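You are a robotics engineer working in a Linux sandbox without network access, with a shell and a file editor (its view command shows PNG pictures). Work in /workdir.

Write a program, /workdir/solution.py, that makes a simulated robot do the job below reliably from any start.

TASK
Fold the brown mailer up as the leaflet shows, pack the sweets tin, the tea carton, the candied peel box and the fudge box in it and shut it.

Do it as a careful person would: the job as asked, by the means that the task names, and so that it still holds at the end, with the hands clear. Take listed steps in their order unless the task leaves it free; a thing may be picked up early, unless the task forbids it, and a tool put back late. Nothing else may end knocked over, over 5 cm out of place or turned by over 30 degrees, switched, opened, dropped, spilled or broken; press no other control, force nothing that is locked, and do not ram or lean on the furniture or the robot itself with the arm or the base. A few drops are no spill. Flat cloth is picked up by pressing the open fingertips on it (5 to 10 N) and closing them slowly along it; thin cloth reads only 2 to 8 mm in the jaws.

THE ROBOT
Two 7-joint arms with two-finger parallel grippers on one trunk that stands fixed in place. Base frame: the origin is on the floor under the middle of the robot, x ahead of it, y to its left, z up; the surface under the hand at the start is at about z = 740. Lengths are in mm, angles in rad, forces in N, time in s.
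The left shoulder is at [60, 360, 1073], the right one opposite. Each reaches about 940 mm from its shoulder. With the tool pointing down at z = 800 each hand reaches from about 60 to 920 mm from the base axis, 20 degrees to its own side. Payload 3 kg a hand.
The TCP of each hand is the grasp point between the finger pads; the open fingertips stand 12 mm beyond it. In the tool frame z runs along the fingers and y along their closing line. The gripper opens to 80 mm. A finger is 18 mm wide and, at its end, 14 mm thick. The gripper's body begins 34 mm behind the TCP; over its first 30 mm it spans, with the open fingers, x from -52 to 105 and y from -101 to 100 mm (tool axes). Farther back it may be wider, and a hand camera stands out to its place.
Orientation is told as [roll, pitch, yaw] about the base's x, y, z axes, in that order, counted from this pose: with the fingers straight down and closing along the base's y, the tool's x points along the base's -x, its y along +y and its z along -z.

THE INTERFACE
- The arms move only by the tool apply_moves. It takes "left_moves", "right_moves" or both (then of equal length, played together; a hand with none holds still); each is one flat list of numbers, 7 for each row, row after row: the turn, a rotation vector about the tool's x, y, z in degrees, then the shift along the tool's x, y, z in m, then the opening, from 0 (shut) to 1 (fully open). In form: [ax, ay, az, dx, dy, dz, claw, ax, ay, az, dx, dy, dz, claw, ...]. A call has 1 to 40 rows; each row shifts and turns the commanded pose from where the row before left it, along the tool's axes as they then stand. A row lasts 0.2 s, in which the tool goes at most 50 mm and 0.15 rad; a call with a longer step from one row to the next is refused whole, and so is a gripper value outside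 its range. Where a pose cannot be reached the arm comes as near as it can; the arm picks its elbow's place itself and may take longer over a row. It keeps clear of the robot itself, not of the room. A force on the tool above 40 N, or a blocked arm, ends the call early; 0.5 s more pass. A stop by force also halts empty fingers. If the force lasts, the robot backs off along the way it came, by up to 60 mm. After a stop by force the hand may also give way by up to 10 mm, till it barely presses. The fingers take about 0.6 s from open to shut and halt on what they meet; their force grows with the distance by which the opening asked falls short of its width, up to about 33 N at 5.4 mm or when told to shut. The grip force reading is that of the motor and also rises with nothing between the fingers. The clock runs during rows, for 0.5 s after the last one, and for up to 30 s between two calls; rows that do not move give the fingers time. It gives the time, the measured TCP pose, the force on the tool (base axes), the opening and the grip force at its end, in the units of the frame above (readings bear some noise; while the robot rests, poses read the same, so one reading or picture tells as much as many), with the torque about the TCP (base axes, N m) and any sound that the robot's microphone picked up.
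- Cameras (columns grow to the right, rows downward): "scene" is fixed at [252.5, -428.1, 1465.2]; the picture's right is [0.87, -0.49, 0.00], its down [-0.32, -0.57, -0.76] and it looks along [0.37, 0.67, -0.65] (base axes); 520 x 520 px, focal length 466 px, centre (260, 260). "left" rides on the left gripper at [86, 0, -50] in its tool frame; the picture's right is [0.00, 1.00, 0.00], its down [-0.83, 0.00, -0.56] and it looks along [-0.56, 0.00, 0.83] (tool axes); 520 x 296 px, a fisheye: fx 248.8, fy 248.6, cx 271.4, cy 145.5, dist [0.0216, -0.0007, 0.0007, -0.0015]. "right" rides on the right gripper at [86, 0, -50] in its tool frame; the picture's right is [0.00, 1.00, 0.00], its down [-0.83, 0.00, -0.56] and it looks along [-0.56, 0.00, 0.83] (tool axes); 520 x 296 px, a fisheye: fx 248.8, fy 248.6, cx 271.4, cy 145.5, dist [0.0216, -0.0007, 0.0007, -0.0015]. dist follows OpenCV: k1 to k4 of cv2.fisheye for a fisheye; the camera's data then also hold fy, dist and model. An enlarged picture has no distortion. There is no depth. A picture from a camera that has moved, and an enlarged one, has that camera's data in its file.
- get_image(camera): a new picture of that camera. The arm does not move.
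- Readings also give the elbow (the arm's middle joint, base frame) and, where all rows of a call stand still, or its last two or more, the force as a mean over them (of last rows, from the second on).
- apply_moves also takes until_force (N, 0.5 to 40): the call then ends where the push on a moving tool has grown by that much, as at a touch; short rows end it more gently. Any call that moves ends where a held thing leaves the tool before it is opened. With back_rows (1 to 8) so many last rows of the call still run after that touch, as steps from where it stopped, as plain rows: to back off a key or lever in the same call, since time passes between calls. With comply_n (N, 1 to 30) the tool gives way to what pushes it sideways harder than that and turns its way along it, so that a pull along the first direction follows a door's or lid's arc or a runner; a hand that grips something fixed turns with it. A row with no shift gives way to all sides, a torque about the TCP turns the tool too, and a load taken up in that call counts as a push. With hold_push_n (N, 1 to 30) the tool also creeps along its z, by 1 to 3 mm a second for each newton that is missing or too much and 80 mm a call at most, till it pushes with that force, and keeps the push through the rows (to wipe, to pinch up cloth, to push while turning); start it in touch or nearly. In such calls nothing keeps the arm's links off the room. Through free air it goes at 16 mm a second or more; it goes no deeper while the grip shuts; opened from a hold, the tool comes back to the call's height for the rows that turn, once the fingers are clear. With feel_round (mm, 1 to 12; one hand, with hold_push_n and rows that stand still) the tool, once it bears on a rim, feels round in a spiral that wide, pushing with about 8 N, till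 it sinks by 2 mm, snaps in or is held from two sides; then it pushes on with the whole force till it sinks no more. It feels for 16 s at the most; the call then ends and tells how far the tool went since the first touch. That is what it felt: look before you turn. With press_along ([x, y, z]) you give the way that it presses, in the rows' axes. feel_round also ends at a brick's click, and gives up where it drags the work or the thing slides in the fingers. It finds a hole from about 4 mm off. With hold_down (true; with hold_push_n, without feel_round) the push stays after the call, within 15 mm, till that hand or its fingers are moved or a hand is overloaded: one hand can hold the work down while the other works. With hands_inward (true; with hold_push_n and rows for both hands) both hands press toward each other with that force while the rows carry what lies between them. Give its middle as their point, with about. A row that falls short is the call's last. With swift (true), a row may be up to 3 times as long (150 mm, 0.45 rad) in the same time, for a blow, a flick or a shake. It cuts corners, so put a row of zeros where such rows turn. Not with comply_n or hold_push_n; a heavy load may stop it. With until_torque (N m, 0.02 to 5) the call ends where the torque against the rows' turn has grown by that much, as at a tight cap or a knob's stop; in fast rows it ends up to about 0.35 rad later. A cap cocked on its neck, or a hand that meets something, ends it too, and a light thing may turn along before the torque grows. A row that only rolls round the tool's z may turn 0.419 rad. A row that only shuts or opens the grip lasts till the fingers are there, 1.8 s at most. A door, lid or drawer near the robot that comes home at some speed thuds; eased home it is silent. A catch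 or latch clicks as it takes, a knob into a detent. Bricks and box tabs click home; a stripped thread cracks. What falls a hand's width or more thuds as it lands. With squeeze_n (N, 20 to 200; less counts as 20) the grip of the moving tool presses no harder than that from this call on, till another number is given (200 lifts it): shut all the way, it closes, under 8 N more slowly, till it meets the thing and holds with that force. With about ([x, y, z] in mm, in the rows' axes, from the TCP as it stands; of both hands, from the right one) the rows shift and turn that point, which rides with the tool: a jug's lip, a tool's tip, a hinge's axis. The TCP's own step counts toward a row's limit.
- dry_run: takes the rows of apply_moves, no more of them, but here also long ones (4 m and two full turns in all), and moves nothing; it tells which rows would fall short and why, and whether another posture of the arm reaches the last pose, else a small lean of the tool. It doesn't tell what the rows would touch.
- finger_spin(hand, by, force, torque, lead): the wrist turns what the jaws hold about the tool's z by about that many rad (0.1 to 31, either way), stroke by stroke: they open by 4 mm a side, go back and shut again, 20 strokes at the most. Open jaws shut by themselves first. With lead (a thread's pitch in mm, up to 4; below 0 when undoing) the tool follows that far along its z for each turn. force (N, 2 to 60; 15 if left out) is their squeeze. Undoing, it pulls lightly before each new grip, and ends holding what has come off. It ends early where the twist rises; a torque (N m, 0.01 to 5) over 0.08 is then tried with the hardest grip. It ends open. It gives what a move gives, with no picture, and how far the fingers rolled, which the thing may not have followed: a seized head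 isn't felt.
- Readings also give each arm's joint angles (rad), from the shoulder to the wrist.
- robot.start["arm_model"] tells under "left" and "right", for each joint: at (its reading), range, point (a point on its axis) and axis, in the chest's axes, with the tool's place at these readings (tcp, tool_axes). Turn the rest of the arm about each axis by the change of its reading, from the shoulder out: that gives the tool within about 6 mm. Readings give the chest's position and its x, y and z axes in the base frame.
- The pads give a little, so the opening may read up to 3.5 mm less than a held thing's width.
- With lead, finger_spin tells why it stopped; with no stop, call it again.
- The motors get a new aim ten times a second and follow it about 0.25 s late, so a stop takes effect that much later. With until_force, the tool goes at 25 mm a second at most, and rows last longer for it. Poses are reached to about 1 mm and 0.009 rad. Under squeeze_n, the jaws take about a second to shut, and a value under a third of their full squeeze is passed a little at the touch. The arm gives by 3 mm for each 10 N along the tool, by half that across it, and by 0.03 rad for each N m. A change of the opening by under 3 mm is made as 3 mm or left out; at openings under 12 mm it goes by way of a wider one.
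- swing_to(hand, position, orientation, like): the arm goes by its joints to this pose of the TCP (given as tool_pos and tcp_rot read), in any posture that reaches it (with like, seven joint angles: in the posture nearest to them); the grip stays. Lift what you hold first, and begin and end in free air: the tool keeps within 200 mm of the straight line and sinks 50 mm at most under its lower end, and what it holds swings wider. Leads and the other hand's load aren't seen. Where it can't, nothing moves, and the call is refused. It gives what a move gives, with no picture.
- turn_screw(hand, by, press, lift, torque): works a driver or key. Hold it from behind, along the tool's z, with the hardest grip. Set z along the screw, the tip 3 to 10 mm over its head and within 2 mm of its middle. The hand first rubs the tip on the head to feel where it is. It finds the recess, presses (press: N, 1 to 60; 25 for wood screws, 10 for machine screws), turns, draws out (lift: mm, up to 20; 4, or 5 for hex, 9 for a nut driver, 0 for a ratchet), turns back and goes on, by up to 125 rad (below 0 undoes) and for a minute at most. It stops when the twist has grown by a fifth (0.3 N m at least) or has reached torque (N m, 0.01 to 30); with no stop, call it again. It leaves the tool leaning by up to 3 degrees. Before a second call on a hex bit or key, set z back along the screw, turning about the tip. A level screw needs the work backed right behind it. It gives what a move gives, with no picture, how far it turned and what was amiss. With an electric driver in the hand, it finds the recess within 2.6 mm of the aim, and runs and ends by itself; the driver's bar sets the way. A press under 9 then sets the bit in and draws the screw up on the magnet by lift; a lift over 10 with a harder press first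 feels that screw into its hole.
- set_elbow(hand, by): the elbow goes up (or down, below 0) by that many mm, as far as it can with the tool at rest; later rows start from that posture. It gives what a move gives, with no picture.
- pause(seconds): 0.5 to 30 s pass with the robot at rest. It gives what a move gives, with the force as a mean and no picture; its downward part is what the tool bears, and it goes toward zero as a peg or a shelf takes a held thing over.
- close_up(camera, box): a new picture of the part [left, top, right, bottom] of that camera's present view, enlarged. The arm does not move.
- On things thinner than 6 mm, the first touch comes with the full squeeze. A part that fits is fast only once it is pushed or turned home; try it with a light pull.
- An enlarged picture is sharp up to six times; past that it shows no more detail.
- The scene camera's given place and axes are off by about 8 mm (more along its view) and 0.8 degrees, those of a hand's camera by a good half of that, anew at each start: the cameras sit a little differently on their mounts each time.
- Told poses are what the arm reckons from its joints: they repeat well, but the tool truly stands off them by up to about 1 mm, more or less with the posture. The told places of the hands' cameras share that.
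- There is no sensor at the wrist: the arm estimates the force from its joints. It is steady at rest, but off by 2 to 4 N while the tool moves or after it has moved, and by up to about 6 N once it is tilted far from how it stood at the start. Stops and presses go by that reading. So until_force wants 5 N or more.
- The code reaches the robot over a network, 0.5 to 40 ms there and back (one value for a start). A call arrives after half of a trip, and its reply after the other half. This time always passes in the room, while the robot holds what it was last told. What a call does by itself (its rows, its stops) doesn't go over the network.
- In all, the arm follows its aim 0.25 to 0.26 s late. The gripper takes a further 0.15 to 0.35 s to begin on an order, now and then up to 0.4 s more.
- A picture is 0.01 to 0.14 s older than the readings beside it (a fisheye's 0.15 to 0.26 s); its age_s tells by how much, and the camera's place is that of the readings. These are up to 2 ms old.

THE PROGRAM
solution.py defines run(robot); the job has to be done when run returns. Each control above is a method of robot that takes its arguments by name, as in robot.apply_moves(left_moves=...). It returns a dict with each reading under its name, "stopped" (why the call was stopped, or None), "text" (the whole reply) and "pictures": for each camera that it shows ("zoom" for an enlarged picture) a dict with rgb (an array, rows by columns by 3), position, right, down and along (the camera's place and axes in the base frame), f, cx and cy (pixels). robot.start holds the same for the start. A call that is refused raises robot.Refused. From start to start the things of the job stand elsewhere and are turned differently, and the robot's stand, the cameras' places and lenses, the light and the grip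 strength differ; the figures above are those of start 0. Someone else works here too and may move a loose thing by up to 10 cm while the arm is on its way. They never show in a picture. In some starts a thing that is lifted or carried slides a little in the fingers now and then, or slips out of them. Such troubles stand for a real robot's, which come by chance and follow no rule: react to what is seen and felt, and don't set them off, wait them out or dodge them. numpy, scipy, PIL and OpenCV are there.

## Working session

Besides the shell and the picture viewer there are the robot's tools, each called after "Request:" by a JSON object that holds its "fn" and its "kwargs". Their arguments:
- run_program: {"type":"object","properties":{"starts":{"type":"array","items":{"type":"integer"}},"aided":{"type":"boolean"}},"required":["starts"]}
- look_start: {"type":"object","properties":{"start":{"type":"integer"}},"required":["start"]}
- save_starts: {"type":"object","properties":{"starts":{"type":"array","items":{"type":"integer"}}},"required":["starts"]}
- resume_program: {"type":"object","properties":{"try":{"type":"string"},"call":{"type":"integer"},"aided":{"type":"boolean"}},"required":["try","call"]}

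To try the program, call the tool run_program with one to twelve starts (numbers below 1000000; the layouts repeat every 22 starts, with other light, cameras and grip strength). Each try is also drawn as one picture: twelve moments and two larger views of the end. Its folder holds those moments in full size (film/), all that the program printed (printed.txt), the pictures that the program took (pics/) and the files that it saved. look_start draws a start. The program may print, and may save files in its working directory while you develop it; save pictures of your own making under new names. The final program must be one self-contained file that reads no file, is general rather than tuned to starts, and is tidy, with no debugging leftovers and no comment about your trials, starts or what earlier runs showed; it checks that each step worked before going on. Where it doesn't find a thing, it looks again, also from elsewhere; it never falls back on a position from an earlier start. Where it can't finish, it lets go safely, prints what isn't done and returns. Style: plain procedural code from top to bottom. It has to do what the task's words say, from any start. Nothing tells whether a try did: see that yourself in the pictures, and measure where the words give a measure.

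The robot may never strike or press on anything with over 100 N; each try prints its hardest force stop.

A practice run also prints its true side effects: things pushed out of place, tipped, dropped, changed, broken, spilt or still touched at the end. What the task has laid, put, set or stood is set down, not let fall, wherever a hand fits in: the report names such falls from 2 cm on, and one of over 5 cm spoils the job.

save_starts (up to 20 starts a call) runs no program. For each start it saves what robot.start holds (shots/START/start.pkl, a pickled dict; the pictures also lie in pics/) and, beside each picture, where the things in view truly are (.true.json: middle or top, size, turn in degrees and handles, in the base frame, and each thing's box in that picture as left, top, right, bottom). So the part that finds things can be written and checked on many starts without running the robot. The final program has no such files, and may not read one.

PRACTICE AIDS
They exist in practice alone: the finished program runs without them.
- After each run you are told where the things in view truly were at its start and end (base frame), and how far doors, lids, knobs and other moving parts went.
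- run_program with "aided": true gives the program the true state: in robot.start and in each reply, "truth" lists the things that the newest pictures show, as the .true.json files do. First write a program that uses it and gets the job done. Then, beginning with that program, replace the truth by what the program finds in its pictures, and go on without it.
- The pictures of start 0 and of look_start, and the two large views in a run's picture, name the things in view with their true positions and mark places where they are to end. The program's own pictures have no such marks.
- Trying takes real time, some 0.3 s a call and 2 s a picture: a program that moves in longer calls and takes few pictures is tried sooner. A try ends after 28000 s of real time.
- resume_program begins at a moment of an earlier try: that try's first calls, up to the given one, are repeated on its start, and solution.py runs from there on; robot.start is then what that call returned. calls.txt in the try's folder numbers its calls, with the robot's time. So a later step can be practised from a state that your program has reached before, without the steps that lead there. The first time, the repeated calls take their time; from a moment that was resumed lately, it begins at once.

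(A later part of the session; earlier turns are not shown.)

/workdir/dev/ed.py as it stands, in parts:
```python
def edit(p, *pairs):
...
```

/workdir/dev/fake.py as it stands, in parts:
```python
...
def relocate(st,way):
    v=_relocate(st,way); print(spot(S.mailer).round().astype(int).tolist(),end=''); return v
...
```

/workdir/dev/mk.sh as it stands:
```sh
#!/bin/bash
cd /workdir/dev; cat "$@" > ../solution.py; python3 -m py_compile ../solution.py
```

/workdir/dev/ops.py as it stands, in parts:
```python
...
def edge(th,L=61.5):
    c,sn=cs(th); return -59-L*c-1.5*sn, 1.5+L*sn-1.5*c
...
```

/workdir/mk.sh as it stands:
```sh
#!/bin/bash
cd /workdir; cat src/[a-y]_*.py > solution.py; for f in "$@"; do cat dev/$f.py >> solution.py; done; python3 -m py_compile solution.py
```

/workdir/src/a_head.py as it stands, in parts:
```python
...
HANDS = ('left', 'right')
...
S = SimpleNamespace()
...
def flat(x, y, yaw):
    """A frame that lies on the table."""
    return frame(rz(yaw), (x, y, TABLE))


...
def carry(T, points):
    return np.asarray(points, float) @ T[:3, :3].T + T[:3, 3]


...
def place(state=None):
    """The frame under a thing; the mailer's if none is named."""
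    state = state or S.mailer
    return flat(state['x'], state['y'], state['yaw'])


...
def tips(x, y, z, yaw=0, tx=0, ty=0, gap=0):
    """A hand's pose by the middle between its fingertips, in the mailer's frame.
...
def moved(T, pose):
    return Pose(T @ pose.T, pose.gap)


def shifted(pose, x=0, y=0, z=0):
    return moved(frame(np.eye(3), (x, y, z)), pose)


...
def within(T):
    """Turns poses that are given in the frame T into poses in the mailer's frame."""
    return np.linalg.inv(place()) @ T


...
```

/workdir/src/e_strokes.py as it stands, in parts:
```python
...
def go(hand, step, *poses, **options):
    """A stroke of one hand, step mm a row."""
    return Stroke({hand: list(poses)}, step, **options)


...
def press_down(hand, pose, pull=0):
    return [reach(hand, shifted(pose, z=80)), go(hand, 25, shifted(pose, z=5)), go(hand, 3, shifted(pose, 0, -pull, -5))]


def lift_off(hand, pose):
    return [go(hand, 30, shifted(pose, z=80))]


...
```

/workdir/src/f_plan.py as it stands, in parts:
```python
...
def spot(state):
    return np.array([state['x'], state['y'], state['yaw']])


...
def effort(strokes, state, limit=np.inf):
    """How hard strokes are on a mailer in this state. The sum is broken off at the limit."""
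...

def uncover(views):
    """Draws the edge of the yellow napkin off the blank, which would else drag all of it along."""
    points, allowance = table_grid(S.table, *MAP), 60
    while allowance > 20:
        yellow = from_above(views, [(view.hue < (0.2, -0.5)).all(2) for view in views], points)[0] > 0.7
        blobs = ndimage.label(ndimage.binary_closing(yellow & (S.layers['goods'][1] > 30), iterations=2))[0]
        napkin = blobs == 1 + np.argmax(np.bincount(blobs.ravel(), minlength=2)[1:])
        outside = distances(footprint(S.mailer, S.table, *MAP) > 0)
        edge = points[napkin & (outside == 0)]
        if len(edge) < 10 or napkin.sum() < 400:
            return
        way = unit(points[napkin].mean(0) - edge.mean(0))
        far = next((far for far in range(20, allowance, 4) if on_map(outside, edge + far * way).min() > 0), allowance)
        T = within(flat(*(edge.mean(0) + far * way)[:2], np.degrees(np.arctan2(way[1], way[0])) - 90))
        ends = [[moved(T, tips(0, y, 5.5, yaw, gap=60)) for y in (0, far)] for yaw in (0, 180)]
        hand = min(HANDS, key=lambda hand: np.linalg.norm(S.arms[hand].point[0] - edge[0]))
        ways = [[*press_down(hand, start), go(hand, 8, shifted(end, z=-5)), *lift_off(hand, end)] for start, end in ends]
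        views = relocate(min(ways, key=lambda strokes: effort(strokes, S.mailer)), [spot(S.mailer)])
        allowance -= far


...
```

```bash
cd /workdir && cat src/h_pack.py src/y_main.py dev/tail0.py dev/s_unc.py
```

```text
# ---------------------------------------------------------------- packing

def grasp(item, yaw, z=0, gap=0):
    """The hand at one of the goods, or so far above. At yaw 0 and 180 it holds it by its width."""
    return moved(within(place(item)) @ frame(rz(90 + yaw), (0, 0, z)), tips(0, 0, 10, 0, 16, 0, gap))


def clearance(path):
    """A cost for a hand that comes close to other things or to the mailer on its path."""
    return brushing(spot(S.mailer), dense(path, 40, 0.3), cKDTree(surface(S.mailer)))


def carrying(item):
    """The easiest way to take one of the goods low over the table to the box: its cost, hand, yaw and path."""
    gap, options = GOODS[item['name']][0][1] + 22, []
    for yaw in (0, 180):
        down, up = [grasp(item, yaw, z, gap) for z in (90, 0)], grasp(item, yaw, 36, gap)
        ways = []
        for (x, y), swerve in product(((-190, -15), (190, -15), (0, -170)), (0, 70, 140)):
            entry = tips(x, y, 46, 0, 16, 0, gap)
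            middle = between(up, entry, 2)[0]
            way = [up, shifted(middle, *swerve * unit((middle.T[:3, 3] - (0, 60, 0)) * (1, 1, 0))), entry]
            length = sum(np.linalg.norm((a.T - b.T)[:3, 3]) for a, b in zip(way, way[1:]))
            inside = min(seen_from(S.table, carry(place(), pose.T[:3, 3]))[0] for pose in way)
            ways.append((clearance(down + way) + length / 400 + np.interp(inside, (-25, 25), (2.5, 0)), way))
        cost, way = min(ways, key=lambda option: option[0])
        onward = [over_slot(side, 85, gap) for side in (1, -1)]
        options += [(cost + ease(hand, down + way + onward, None, False) + 3 * S.mishaps.count((item['name'], hand)),
                     hand, yaw, way) for hand in HANDS]
    return min(options, key=lambda option: option[0])


def on_top(item, lean):
    """Shut fingertips on the top of one of the goods, in a frame under its middle."""
    return tips(0, 0, GOODS[item['name']][0][2] + 9 * abs(cs(lean)[1]), 0, lean)


def drawing_path(item, yaw, lean, target):
    start, end = (moved(within(flat(state['x'], state['y'], yaw)), on_top(item, lean)) for state in (item, target))
    return [backed(start, 90), backed(start, 3), shifted(start, z=-2.2), shifted(end, z=-2.2), backed(end, 90)]


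def drawing(item):
    """The easiest way to draw one of the goods to where it can be taken: its cost, hand, yaw, lean and target."""
    card, turns = cKDTree(surface(S.mailer)), np.array([(item['x'], item['y'], yaw) for yaw in range(0, 360, 15)])
    presses = []
    for hand, lean in product(HANDS, (12, 30, -12, -28, -44)):
        path = [on_top(item, lean), backed(on_top(item, lean), 90)]
        costs = brushing(turns, path, card) + stretching(turns, hand, path) + abs(lean) / 60
        costs += 3 * S.mishaps.count((item['name'], hand))
        presses += [(cost, hand, yaw, lean) for cost, yaw in zip(costs, turns[:, 2])]
    presses = sorted((cost + ease(hand, drawing_path(item, yaw, lean, item), None, False), hand, yaw, lean)
                     for cost, hand, yaw, lean in sorted(presses)[:30])
    spots = spot(item) + np.mgrid[-300:301:20, -300:301:20, :1].reshape(3, -1).T
    ways = spot(item) + np.linspace(0.2, 1, 5)[:, None] * (spots - spot(item))[:, None]
    corners = at_spots(ways, SLABS[item['name']].points[::4])
    room = np.minimum(np.minimum(room_gap(corners), card.query(corners)[0]), seen_from(S.table, corners)[..., 0])
    later = np.linalg.norm(spots - spot(item), axis=1) / 200 + (np.maximum(0, 15 - room.min(-1)) ** 2).sum(1) / 100
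    later += np.min([brushing(spots, path, card) + np.min([stretching(spots, hand, path) for hand in HANDS], 0)
                     for path in ([tips(0, 0, 10, yaw, 16, 0, 68)] for yaw in (90, -90))], 0)
    best = (np.inf,)
    for first, hand, yaw, lean in presses[:3]:
        turned, path = ways * (1, 1, 0) + (0, 0, yaw), [on_top(item, lean)]
        rough = later + (brushing(turned, path, card) + stretching(turned, hand, path)).max(1)
        for _ in range(5):
            i = np.argmin(rough)
            if rough[i] < best[0] - 1:
                target = put(item, spots[i])
                cost = rough[i] + ease(hand, drawing_path(item, yaw, lean, target), None, False) + carrying(target)[0]
                best = min(best, (cost, hand, yaw, lean, target), key=lambda option: option[0])
            rough[np.linalg.norm(spots - spots[i], axis=1) < 60] = np.inf
    return best


def without(name, plan):
    """Plans for one of the goods, with only the others as things to keep clear of."""
    item = S.goods.pop(name)
    map_goods()
    result = plan(item)
    S.goods[name] = item
    map_goods()
    return result


def make_way(hand, path):
    """Takes the other hand to its lookout or, if it would be in this one's way there, back near its shoulder."""
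    other, swept = OTHER[hand], [arm_now(hand)[0]]
    for _, joints in ranked_postures(hand, path, None, False)[:1]:
        for pose in dense(path):
            (joints,), shape, _ = follow(hand, joints[None], place() @ pose.T)
            swept.append(whole_arm(hand, shape, pose.gap)[0][0])
    tree = cKDTree(np.vstack(swept[1:] or swept))

    def hindrance(pose):
        for cost, joints in ranked_postures(other, [pose], None, False)[:1]:
            middles, radii = whole_arm(other, forward(other, joints[None]), pose.gap)
            return cost + (max(0, (100 + radii - tree.query(middles)[0]).max()) / 12) ** 2
        return np.inf

    parked = [moved(within(flat(*S.arms[other].point[0, :2], yaw)), tips(0, 320, 320, gap=80)) for yaw in (-90, -125, -55)]
    pose = min(parked, key=hindrance)
    look_from(other, pose if hindrance(lookout(other)) > hindrance(pose) + 3 else lookout(other))


def sight(hand, name, path):
    """Looks at one of the goods from where a path begins. Gives it as it lies now, if that is near where it was."""
    before = S.goods[name]
    make_way(hand, path)
    stage(hand, path)
    wait(0.5)
    if not find_goods([take(hand)], name, 130):
        del S.goods[name]
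        raise Trouble('it is not where it was')
    item = S.goods[name]
    item['yaw'] = before['yaw'] + wrap(item['yaw'] - before['yaw'], 180)
    if np.linalg.norm((spot(item) - spot(before)) / (20, 20, 12)) > 1:
        raise Trouble('it does not lie as it did')
    return item


def pick_up(hand, down, size):
    if move({hand: [opened(down[0], down[0].gap), backed(down[1], 25)]}, 25, touch=9) or move({hand: down[1:]}, 5, 0.05, 9):
        raise Trouble('a finger has met something')
    if abs(grip(hand) + 1.5 - size) > 4:
        raise Trouble('the fingers have missed it')
    S.holding, S.source = hand, opened(shifted(down[1], z=36), 0)


def set_down(hand, path):
    """Lowers what the hand holds along a path until it rests, lets go and rises."""
    move({hand: path}, 2, touch=6)
    grip(hand, min(80, S.reply[f'{hand}_opening'] + 6.5))
    S.holding = None
    move({hand: [backed(here(hand), 85)]}, 25)


def draw_nearer(name, hand, yaw, lean, target):
    """Draws one of the goods over the table with a light press on its top."""
    item = sight(hand, name, drawing_path(S.goods[name], yaw, lean, target))
    hover, near, start, end, clear = drawing_path(item, yaw, lean, target)
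    if move({hand: [hover, backed(near, 22)]}, 25, touch=9) or move({hand: [near]}, 4, touch=9):
        raise Trouble('a finger has met something')
    move({hand: [start]}, 0.7)
    S.goods[name] = target
    move({hand: [end]}, 10)
    move({hand: [clear]}, 25)


def held_offset(hand, name, view):
    """How far along its length what the hand holds sits off the middle of the fingers."""
    level = measured(hand) @ np.linalg.inv(tips(0, 0, 10, 0, 16).T)
    state = dict(name=name, x=level[0, 3], y=level[1, 3], z=level[2, 3] - TABLE, yaw=heading(level) + 90)
    found, share = fit([view], state, dict(x=10, y=10, z=2), (25, 14, 8, 4, 2))
    return (place(found)[:3, 3] - level[:3, 3]) @ level[:3, 1] if share > 0.4 else 0


def put_in(name, hand, yaw, way):
    """Takes one of the goods to the box and sets it down in the half that is less full."""
    width = GOODS[name][0][1]
    side = min(S.piles, key=S.piles.get)
    down = [grasp(S.goods[name], yaw, z, width + 22) for z in (90, 0)]
    item = sight(hand, name, down + way + [over_slot(side, 85, width)])
    pick_up(hand, [grasp(item, yaw, z, width + 22) for z in (90, 0)], width)
    move({hand: [grasp(item, yaw, 36), *(opened(pose, 0) for pose in way[1:])]}, 35)
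    entry = way[-1].T[:3, 3] * (1, 1, 0)
    for _ in range(3):
        wait(0.5)
        views, known = [take(camera) for camera in HANDS], S.mailer
        if locate(views, [known]) < 0.35:
            S.mailer = known
        offset = held_offset(hand, name, views[HANDS.index(hand)])
        if abs(S.reply[f'{hand}_opening'] + 1.5 - width) > 4 or abs(offset) > 22:
            raise Trouble('it has slipped in the fingers')
        high, near, low = (shifted(over_slot(side, z), y=-offset) for z in (85, S.piles[side] + 13, S.piles[side] + 1))
        outside = tips(*entry[:2] * 0.8, 92, 0, 16)
        move({hand: [outside, high]}, 35)
        if not move({hand: [near]}, 5, touch=7) or here(hand).T[2, 3] < 66:
            set_down(hand, [low])
            S.piles[side] += 20
            S.packed.append(name)
            del S.goods[name]
            return move({hand: [opened(outside, S.gap[hand])]}, 35)
        move({hand: [high, outside, opened(way[-1], 0)]}, 30)
    raise Trouble('it does not go into the box')


def in_box(name, views):
    """Tells whether the pictures show the colour of one of the goods inside the box."""
    inside = table_grid(place(), (-64, 65), (-36, 45), 4, 30)
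    return max(from_above([view], [likeness(view, name) > 0.6], inside)[0].mean() for view in views) > 0.06


def look_for(name):
    """Looks for one of the goods in the box and all over the table, from more places until it is found."""
    views = look_at_mailer()
    locate(views, [S.mailer])
    if in_box(name, views):
        S.piles[min(S.piles, key=S.piles.get)] += 20
        return S.packed.append(name)
    for x, y in ((-330, 0), (330, 0), (-330, 230), (330, 230), (0, -150)):
        hand = 'right' if x > 0 else 'left'
        look_from(hand, tips(x, y - 130, 300, 0, -15, gap=80))
        wait(0.5)
        views.append(take(hand))
        if find_goods(views, name):
            return


def pack_one(left):
    """Packs the one of these goods that is easiest to take, or first brings one nearer."""
    plans = {name: without(name, carrying) for name in left}
    action = put_in
    if min(plan[0] for plan in plans.values()) > 4:
        nearer = {name: without(name, drawing) for name in left}
        if min(plan[0] for plan in nearer.values()) + 1 < min(plan[0] for plan in plans.values()):
            plans, action = nearer, draw_nearer
    name = min(left, key=lambda name: plans[name][0])
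    try:
        action(name, *plans[name][1:])
    except Trouble as trouble:
        print(f'While packing the {name}: {trouble}.')
        S.mishaps.append((name, plans[name][1]))
        if S.holding:
            S.goods.pop(name, None)
        back_off()


def pack():
    for _ in range(20):
        left = [name for name in GOODS if name not in S.packed]
        lost = [name for name in left if name not in S.goods]
        if not left:
            return
        if lost:
            look_for(lost[0])
        else:
            pack_one(left)
    raise Trouble('not all of the goods are packed')

# ---------------------------------------------------------------- the job

def fold(number):
    """Does one of the leaflet's steps, and again if the pictures show that it did not take."""
    step = STEPS[number]
    for attempt in range(4):
        if number == 0 and S.mailer.get('front wall', 0) < 25:
            bring_to_edge()
        elif number:
            make_room(number)
        if not step.creases:
            return pack()
        try:
            play(easiest_way(step, S.mailer)[1])
        except Trouble as trouble:
            print(f'While {step.name}: {trouble}.')
            back_off()
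        latched = step.strokes is not side_wall_strokes or S.clicks > 1 or attempt > 1
        inspect(outcomes(step), step.creases)
        if latched and all(S.mailer[crease] >= least for crease, (least, _, _) in step.creases.items()):
            return
    raise Trouble(f'{step.name} did not work')


def begin(robot):
    S.robot, S.reply, S.clicks, S.objected, S.cast, S.layers = robot, robot.start, 0, False, {}, {}
    S.mounts = {camera: np.zeros(6) for camera in CAMERAS}
    S.aim = {hand: measured(hand) for hand in HANDS}
    S.gap = {hand: S.reply[f'{hand}_opening'] for hand in HANDS}
    S.working, S.holding, S.packed, S.mishaps, S.piles = 'left', None, [], [], {1: 3, -1: 3}
    load_arms(robot.start)


def run(robot):
    begin(robot)
    done = 0
    try:
        uncover(survey())
        for done in range(len(STEPS)):
            fold(done)
        print('The mailer is folded, packed and shut.')
    except (Trouble, robot.Refused) as trouble:
        back_off()
        print(f'Stopped, as {trouble}. Not done: {", ".join(step.name for step in STEPS[done:])}.')


# ---- development only
import pickle, time, traceback
np.set_printoptions(precision=1, suppress=True, linewidth=200)
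class Spy:
    def __init__(s, robot):
        s.r = robot; s.start = robot.start; s.Refused = robot.Refused; s.truth = {}; s.fresh = {}; s.n = 0; s.shots = []; s.states = {}; s.note(robot.start)
    def note(s, r):
        for t in r.get('truth', []): s.truth[t['name']] = t
    def __getattr__(s, name):
        def call(**kw):
            s.n += 1
            try: r = getattr(s.r, name)(**kw)
            except s.Refused as e: s.n -= 1; print('REFUSED', name, str(e)[:120]); raise
            s.note(r)
            if r.get('stopped') and 'as was asked' not in r['stopped']: print('   STOP', s.n, name, r['stopped'][:90])
            if name in ('get_image', 'close_up'):
                for t in r.get('truth') or []: s.fresh[t['name']] = t
                s.shots.append(dict(n=s.n, camera=kw['camera'], picture=list(r['pictures'].values())[0], truth=r.get('truth'), reply={k: v for k, v in S.reply.items() if k not in ('pictures', 'text', 'truth')}, gap=dict(S.gap), mailer=dict(getattr(S, 'mailer', {})), tag=getattr(S, 'tag', ''), mounts=dict(S.mounts), goods=dict(getattr(S, 'goods', {}))))
            else: s.fresh = {}
            open('log.txt', 'a').write(f'{s.n} {name} ' + repr({k: v for k, v in r.items() if k not in ('pictures', 'truth', 'text')}) + '\n')
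            return r
        return call
def short(st):
    return f"({st['x']:.1f},{st['y']:.1f},{st['yaw']:.1f}) " + ' '.join(f"{''.join(w[0] for w in k.split())}={v:.0f}" for k, v in st.items() if k in PANELS and abs(v) > 2.5)
def off_truth():
    T = S.robot.fresh
    if 'brown mailer' not in T: return ''
    t = T['brown mailer']; d = seen_from(flat(*t['centre'][:2], t['yaw']), place()[:3, 3])
    out = f" | off {d[0]:.1f},{d[1]:.1f},{wrap(S.mailer['yaw'] - t['yaw']):.1f}" + (f" tilt {t['tilt']}" if t['tilt'] else '')
    for k, v in T.items():
        c = k[13:].replace('lid wing', 'wing').replace('tuck flap', 'tuck')
        if 'now' in v and c in PANELS and abs(v['now'] - S.mailer.get(c, 0)) > 7: out += f" {''.join(w[0] for w in c.split())}!{v['now']:.0f}"
    return out
_move, _locate, _fold, _run, _survey = move, locate, fold, run, survey
def move(paths, step=40, spin=0.14, touch=None):
    r = _move(paths, step, spin, touch)
    for h in paths:
        f = np.linalg.norm(S.reply[f'{h}_force'])
        if f > 27: print(f'   force {h} {f:.0f} at call {S.robot.n}')
    return r
def locate(views, guesses, creases=()):
    q = _locate(views, guesses, creases)
    full = f"[{S.robot.n} t={S.reply['clock']:.0f}] q{q:.2f} {short(S.mailer)} c{S.clicks} {off_truth()}"
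    open('looks.txt', 'a').write(f'{len(views)} ' + full + '\n')
    if len(views) > 2: print(f"[{S.robot.n}] q{q:.2f}", *(f'{S.mailer[c]:.0f}' for c in creases), spot(S.mailer).round() if not creases else '', f'c{S.clicks}' if S.clicks else '', off_truth())
    return q
def survey():
    V = _survey(); print(f"[{S.robot.n}] survey", short(S.mailer), off_truth(), {k[:3]: tuple(spot(v).round().astype(int).tolist()) for k, v in S.goods.items()}); return V
def fold(number):
    S.tag = STEPS[number].name; print(f'--{number}@{S.robot.n}', end=' ')
    S.robot.states[S.robot.n] = pickle.dumps((number, {k: v for k, v in vars(S).items() if k not in ('robot', 'reply')}))
    _fold(number)
def run(robot):
    spy = Spy(robot); t0 = time.time()
    try: globals().get('main', _run)(spy)
    except Exception: print([l.strip() for l in traceback.format_exc().splitlines() if '^' not in l and '~' not in l][-5:])
    pickle.dump(dict(start=robot.start, shots=spy.shots, truth=spy.truth, states=spy.states), open('shots.pkl', 'wb'))
    print('real', round(time.time() - t0), 'cpu', round(time.process_time()), 'clock', S.reply['clock'])

def main(robot):
    begin(robot)
    try:
        uncover(survey()); print('uncovered', S.robot.n)
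        bring_to_edge()
    except Trouble as t: print(t)
```

```bash
cd /workdir && python3 - <<'EOF'
import sys
sys.path.insert(0,'dev')
from ed import edit
edit('src/f_plan.py',
 ("def uncover(views):", '''def holding_down(hand, away):
    """A pose in which a hand easily holds the flat blank down, well away from a point."""
    poses = []
    for point in carry(place(), [(0, 0, 0), (0, 180, 0), (-190, 0, 0), (190, 0, 0), (-115, -90, 0), (115, -90, 0)]):
        x, y, _ = point - S.arms[hand].point[0]
        pose = moved(within(flat(*point[:2], np.degrees(np.arctan2(y, x)) - 90)), tips(0, 0, 6, 0, 24))
        poses.append((effort(press_down(hand, pose), S.mailer) + max(0, 280 - np.linalg.norm(point - away)) / 15, pose))
    return min(poses, key=lambda option: option[0])[1]


def uncover(views):'''),
 (("        ends = [[moved(T, tips(0, y, 5.5", "        allowance -= far"), '''        ends = [[moved(T, tips(0, y, 4, yaw, gap=60)) for y in (0, far)] for yaw in (0, 180)]
        hand, other = sorted(HANDS, key=lambda hand: np.linalg.norm(S.arms[hand].point[0] - edge[0]))
        hold = holding_down(other, edge.mean(0))
        ways = [[*press_down(other, hold), *press_down(hand, start), go(hand, 8, shifted(end, z=-5)),
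                 *lift_off(hand, end), *lift_off(other, hold)] for start, end in ends]
        views = relocate(min(ways, key=lambda strokes: effort(strokes, S.mailer)), [spot(S.mailer)])
'''))
EOF
sed -n '/^def holding_down/,/^def bring_to_edge/p' src/f_plan.py; cat dev/ed.py; cat dev/fake.py
```

```text
def holding_down(hand, away):
    """A pose in which a hand easily holds the flat blank down, well away from a point."""
    poses = []
    for point in carry(place(), [(0, 0, 0), (0, 180, 0), (-190, 0, 0), (190, 0, 0), (-115, -90, 0), (115, -90, 0)]):
        x, y, _ = point - S.arms[hand].point[0]
        pose = moved(within(flat(*point[:2], np.degrees(np.arctan2(y, x)) - 90)), tips(0, 0, 6, 0, 24))
        poses.append((effort(press_down(hand, pose), S.mailer) + max(0, 280 - np.linalg.norm(point - away)) / 15, pose))
    return min(poses, key=lambda option: option[0])[1]


def uncover(views):
    """Draws the edge of the yellow napkin off the blank, which would else drag all of it along."""
    points, allowance = table_grid(S.table, *MAP), 60
    while allowance > 20:
        yellow = from_above(views, [(view.hue < (0.2, -0.5)).all(2) for view in views], points)[0] > 0.7
        blobs = ndimage.label(ndimage.binary_closing(yellow & (S.layers['goods'][1] > 30), iterations=2))[0]
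        napkin = blobs == 1 + np.argmax(np.bincount(blobs.ravel(), minlength=2)[1:])
        outside = distances(footprint(S.mailer, S.table, *MAP) > 0)
        edge = points[napkin & (outside == 0)]
        if len(edge) < 10 or napkin.sum() < 400:
            return
        way = unit(points[napkin].mean(0) - edge.mean(0))
        far = next((far for far in range(20, allowance, 4) if on_map(outside, edge + far * way).min() > 0), allowance)
        T = within(flat(*(edge.mean(0) + far * way)[:2], np.degrees(np.arctan2(way[1], way[0])) - 90))
        ends = [[moved(T, tips(0, y, 4, yaw, gap=60)) for y in (0, far)] for yaw in (0, 180)]
        hand, other = sorted(HANDS, key=lambda hand: np.linalg.norm(S.arms[hand].point[0] - edge[0]))
        hold = holding_down(other, edge.mean(0))
        ways = [[*press_down(other, hold), *press_down(hand, start), go(hand, 8, shifted(end, z=-5)),
                 *lift_off(hand, end), *lift_off(other, hold)] for start, end in ends]
        views = relocate(min(ways, key=lambda strokes: effort(strokes, S.mailer)), [spot(S.mailer)])
        allowance -= far


def bring_to_edge():
def edit(p, *pairs):
    p='/workdir/'+p; s=open(p).read()
    for a,b in pairs:
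        if isinstance(a,tuple):
            i=s.index(a[0]); j=s.index(a[1],i) if a[1] else len(s); s=s[:i]+b+s[j:]
        else:
            assert a in s,(p,a); s=s.replace(a,b)
    open(p,'w').write(s)
"""Offline stand-in: kinematics only; the pictures of the survey are real, later looks are believed."""
import sys; args=sys.argv[1:]; sys.argv=sys.argv[:1]; __name__='x'
exec(open('/workdir/dev/p2.py').read())
class Fake:
    class Refused(Exception): pass
    def __init__(s,start): s.start=start; s.r={k:v for k,v in start.items()}; s.n=0; s.t=0; s.worst={}; s.T={}
    def set(s,h,T,q):
        q,shape,e=follow(h,np.array([q]),T,4); s.T[h]=T
        s.r[h+'_joint angles']=q[0].tolist(); s.r[h+'_tool_pos']=(T[:3,3] if e[0]<0.005 else shape.tcp[0]).tolist(); s.r[h+'_tcp_rot']=Rotation.from_matrix(T[:3,:3]@DOWN).as_euler('xyz').tolist()
    def watch(s):
        if 'wall' not in S.layers: return
        keep=S.reply; S.reply=s.r; (a,ra),(b,rb)=arm_now('left'),arm_now('right'); S.reply=keep
        for k,v in (('arms',(np.linalg.norm(a[:,None]-b,axis=2)-ra[:,None]-rb).min()),('wall',(room_gap(a,['wall'])-ra).min()),('tall',min((room_gap(a,['tall'])-ra).min(),(room_gap(b,['tall'])-rb).min()))):
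            s.worst[k]=min(s.worst.get(k,999),round(v))
    def out(s,**k): s.n+=1; s.r={**s.r,'stopped':None,'heard':'click click','clock':s.t,**k}; return s.r
    def apply_moves(s,until_force=None,**rows):
        rows={k[:-6]:np.reshape(v,(-1,7)) for k,v in rows.items()}; T={h:S.aim[h].copy() for h in rows}; s.r=dict(s.r)
        for i in range(len(next(iter(rows.values())))):
            for h,R in rows.items():
                r=R[i]; assert np.linalg.norm(r[3:6])<=0.0501 and np.linalg.norm(r[:3])<=8.6,r
                T[h]=T[h]@frame(Rotation.from_rotvec(r[:3],degrees=True).as_matrix(),r[3:6]*1000); s.set(h,T[h],s.r[h+'_joint angles']); s.r[h+'_opening']=80*r[6]
                if r[6]==0 and getattr(s,'width',0): s.r[h+'_opening']=s.width
            s.t+=0.2; s.watch()
        s.t+=0.6; return s.out()
    def swing_to(s,hand,position,orientation,like):
        s.r=dict(s.r); q0=np.array(s.r[hand+'_joint angles'])
        for q in np.linspace(q0,like,12): s.r[hand+'_joint angles']=q.tolist(); s.watch()
        s.set(hand,frame(Rotation.from_euler('xyz',orientation).as_matrix()@DOWN,position),like); s.t+=2.5; return s.out()
    def pause(s,seconds): s.t+=seconds+0.5; return s.out()
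    def get_image(s,camera): return dict(pictures={camera:s.start['pictures'][camera]})
    def close_up(s,camera,box): return dict(pictures={'zoom':s.start['pictures'][camera]})
_perform,_fold,_put_in,_relocate,_draw=perform,fold,put_in,relocate,draw_nearer
def perform(stroke): _perform(stroke._replace(holds=None))
_locate,_find=locate,find_goods
def fold(k):
    S.robot.worst={}; t=time.time(); print(f' {k}:',end=''); _fold(k); w=S.robot.worst
    print(' '.join(f'{a}={v}' for a,v in w.items() if v<30),end=';',flush=True)
def relocate(st,way):
    v=_relocate(st,way); print(spot(S.mailer).round().astype(int).tolist(),end=''); return v
def put_in(name,hand,*a):
    S.robot.width=GOODS[name][0][1]-1.5; print(f' put {name[:3]} {hand[0]}',end='')
    try: _put_in(name,hand,*a)
    finally: S.robot.width=0
def draw_nearer(name,hand,*a): print(f' draw {name[:3]} {hand[0]}',spot(a[-1])[:2].round().astype(int).tolist(),end=''); _draw(name,hand,*a)
for i in map(int,args):
    locate,find_goods=_locate,_find
    run_=os.path.basename(sorted(glob.glob(f'/workdir/runs/07[2-9]_start{i}')+glob.glob(f'/workdir/runs/09[0-9]_start{i}')+glob.glob(f'/workdir/runs/085_start{i}'))[0]); d=load_run(run_)
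    V=views_of(d,d['shots'][:5]); robot=Fake(d['start']); cast=S.cast; begin(robot); S.cast=cast
    S.mailer=search(V[:3],'mailer',flat(0,0,0),((100,1050),(-750,750),6))[0]
    S.mailer=fit(V[:3], S.mailer, dict(x=30, y=30, yaw=10), (30, 20, 12, 6, 3), CAMERAS)[0]
    look_round(); S.mailer,q=fit(V,S.mailer,dict(x=10,y=10,yaw=3),(8,5,3,2,2),CAMERAS); S.table=find_table(V); map_room(V)
    def locate(views,guesses,creases=()): S.mailer=guesses[0]; return 0.7
    def find_goods(*a,**k): map_goods(); return True
    map_uncovered=lambda v: None; held_offset=lambda *a: 0
    print('START',i,end=''); t0=time.time()
    try:
        uncover(V)
        for k in range(len(STEPS)): fold(k)
    except Trouble as t: print('STOPPED',t)
    print(f' calls {robot.n} clock {robot.t:.0f} cpu {time.time()-t0:.0f}')
```

```bash
cd /workdir && ./mk.sh tail0 && (timeout 500 python3 dev/fake.py 13 > /tmp/f13.txt 2>&1 &  timeout 500 python3 dev/fake.py 16 > /tmp/f16.txt 2>&1; wait); cat /tmp/f13.txt /tmp/f16.txt
```

```text
START 13[442, 171, -153] 0:[382, 163, -131][312, 188, -90]While going to look: the right hand has no clear way to its next place.
arms=19; 1:arms=8; 2:; 3:[472, 148, -114]tall=25; 4:; 5:; 6:tall=26; 7: put can l put fud l put swe l draw tea l [554, 459] put tea larms=28 wall=29; 8:[492, 88, -82]; 9:tall=17; 10:; 11:tall=20; calls 369 clock 671 cpu 30
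START 16[590, -348, -165][590, -348, -165] 0:[523, -268, -134]arms=21; 1:[523, -308, -62]; 2:[523, -268, -126]tall=26; 3:arms=13; 4:[603, -308, -86]; 5:[583, -248, -62]; 6:; 7: put can l draw tea r [709, -40]While going to look: the left hand has no clear way to its next place.
While packing the tea carton: the right hand has no clear way to its next place.
 draw tea r [709, -40] put tea l draw swe r [701, -37] put swe l draw fud r [705, -72] put fud lwall=-6; 8:[583, -288, -86]wall=28; 9:[503, -328, -78]tall=9; 10:[483, -288, -134]; 11:[543, -308, -62]; calls 472 clock 848 cpu 108
```

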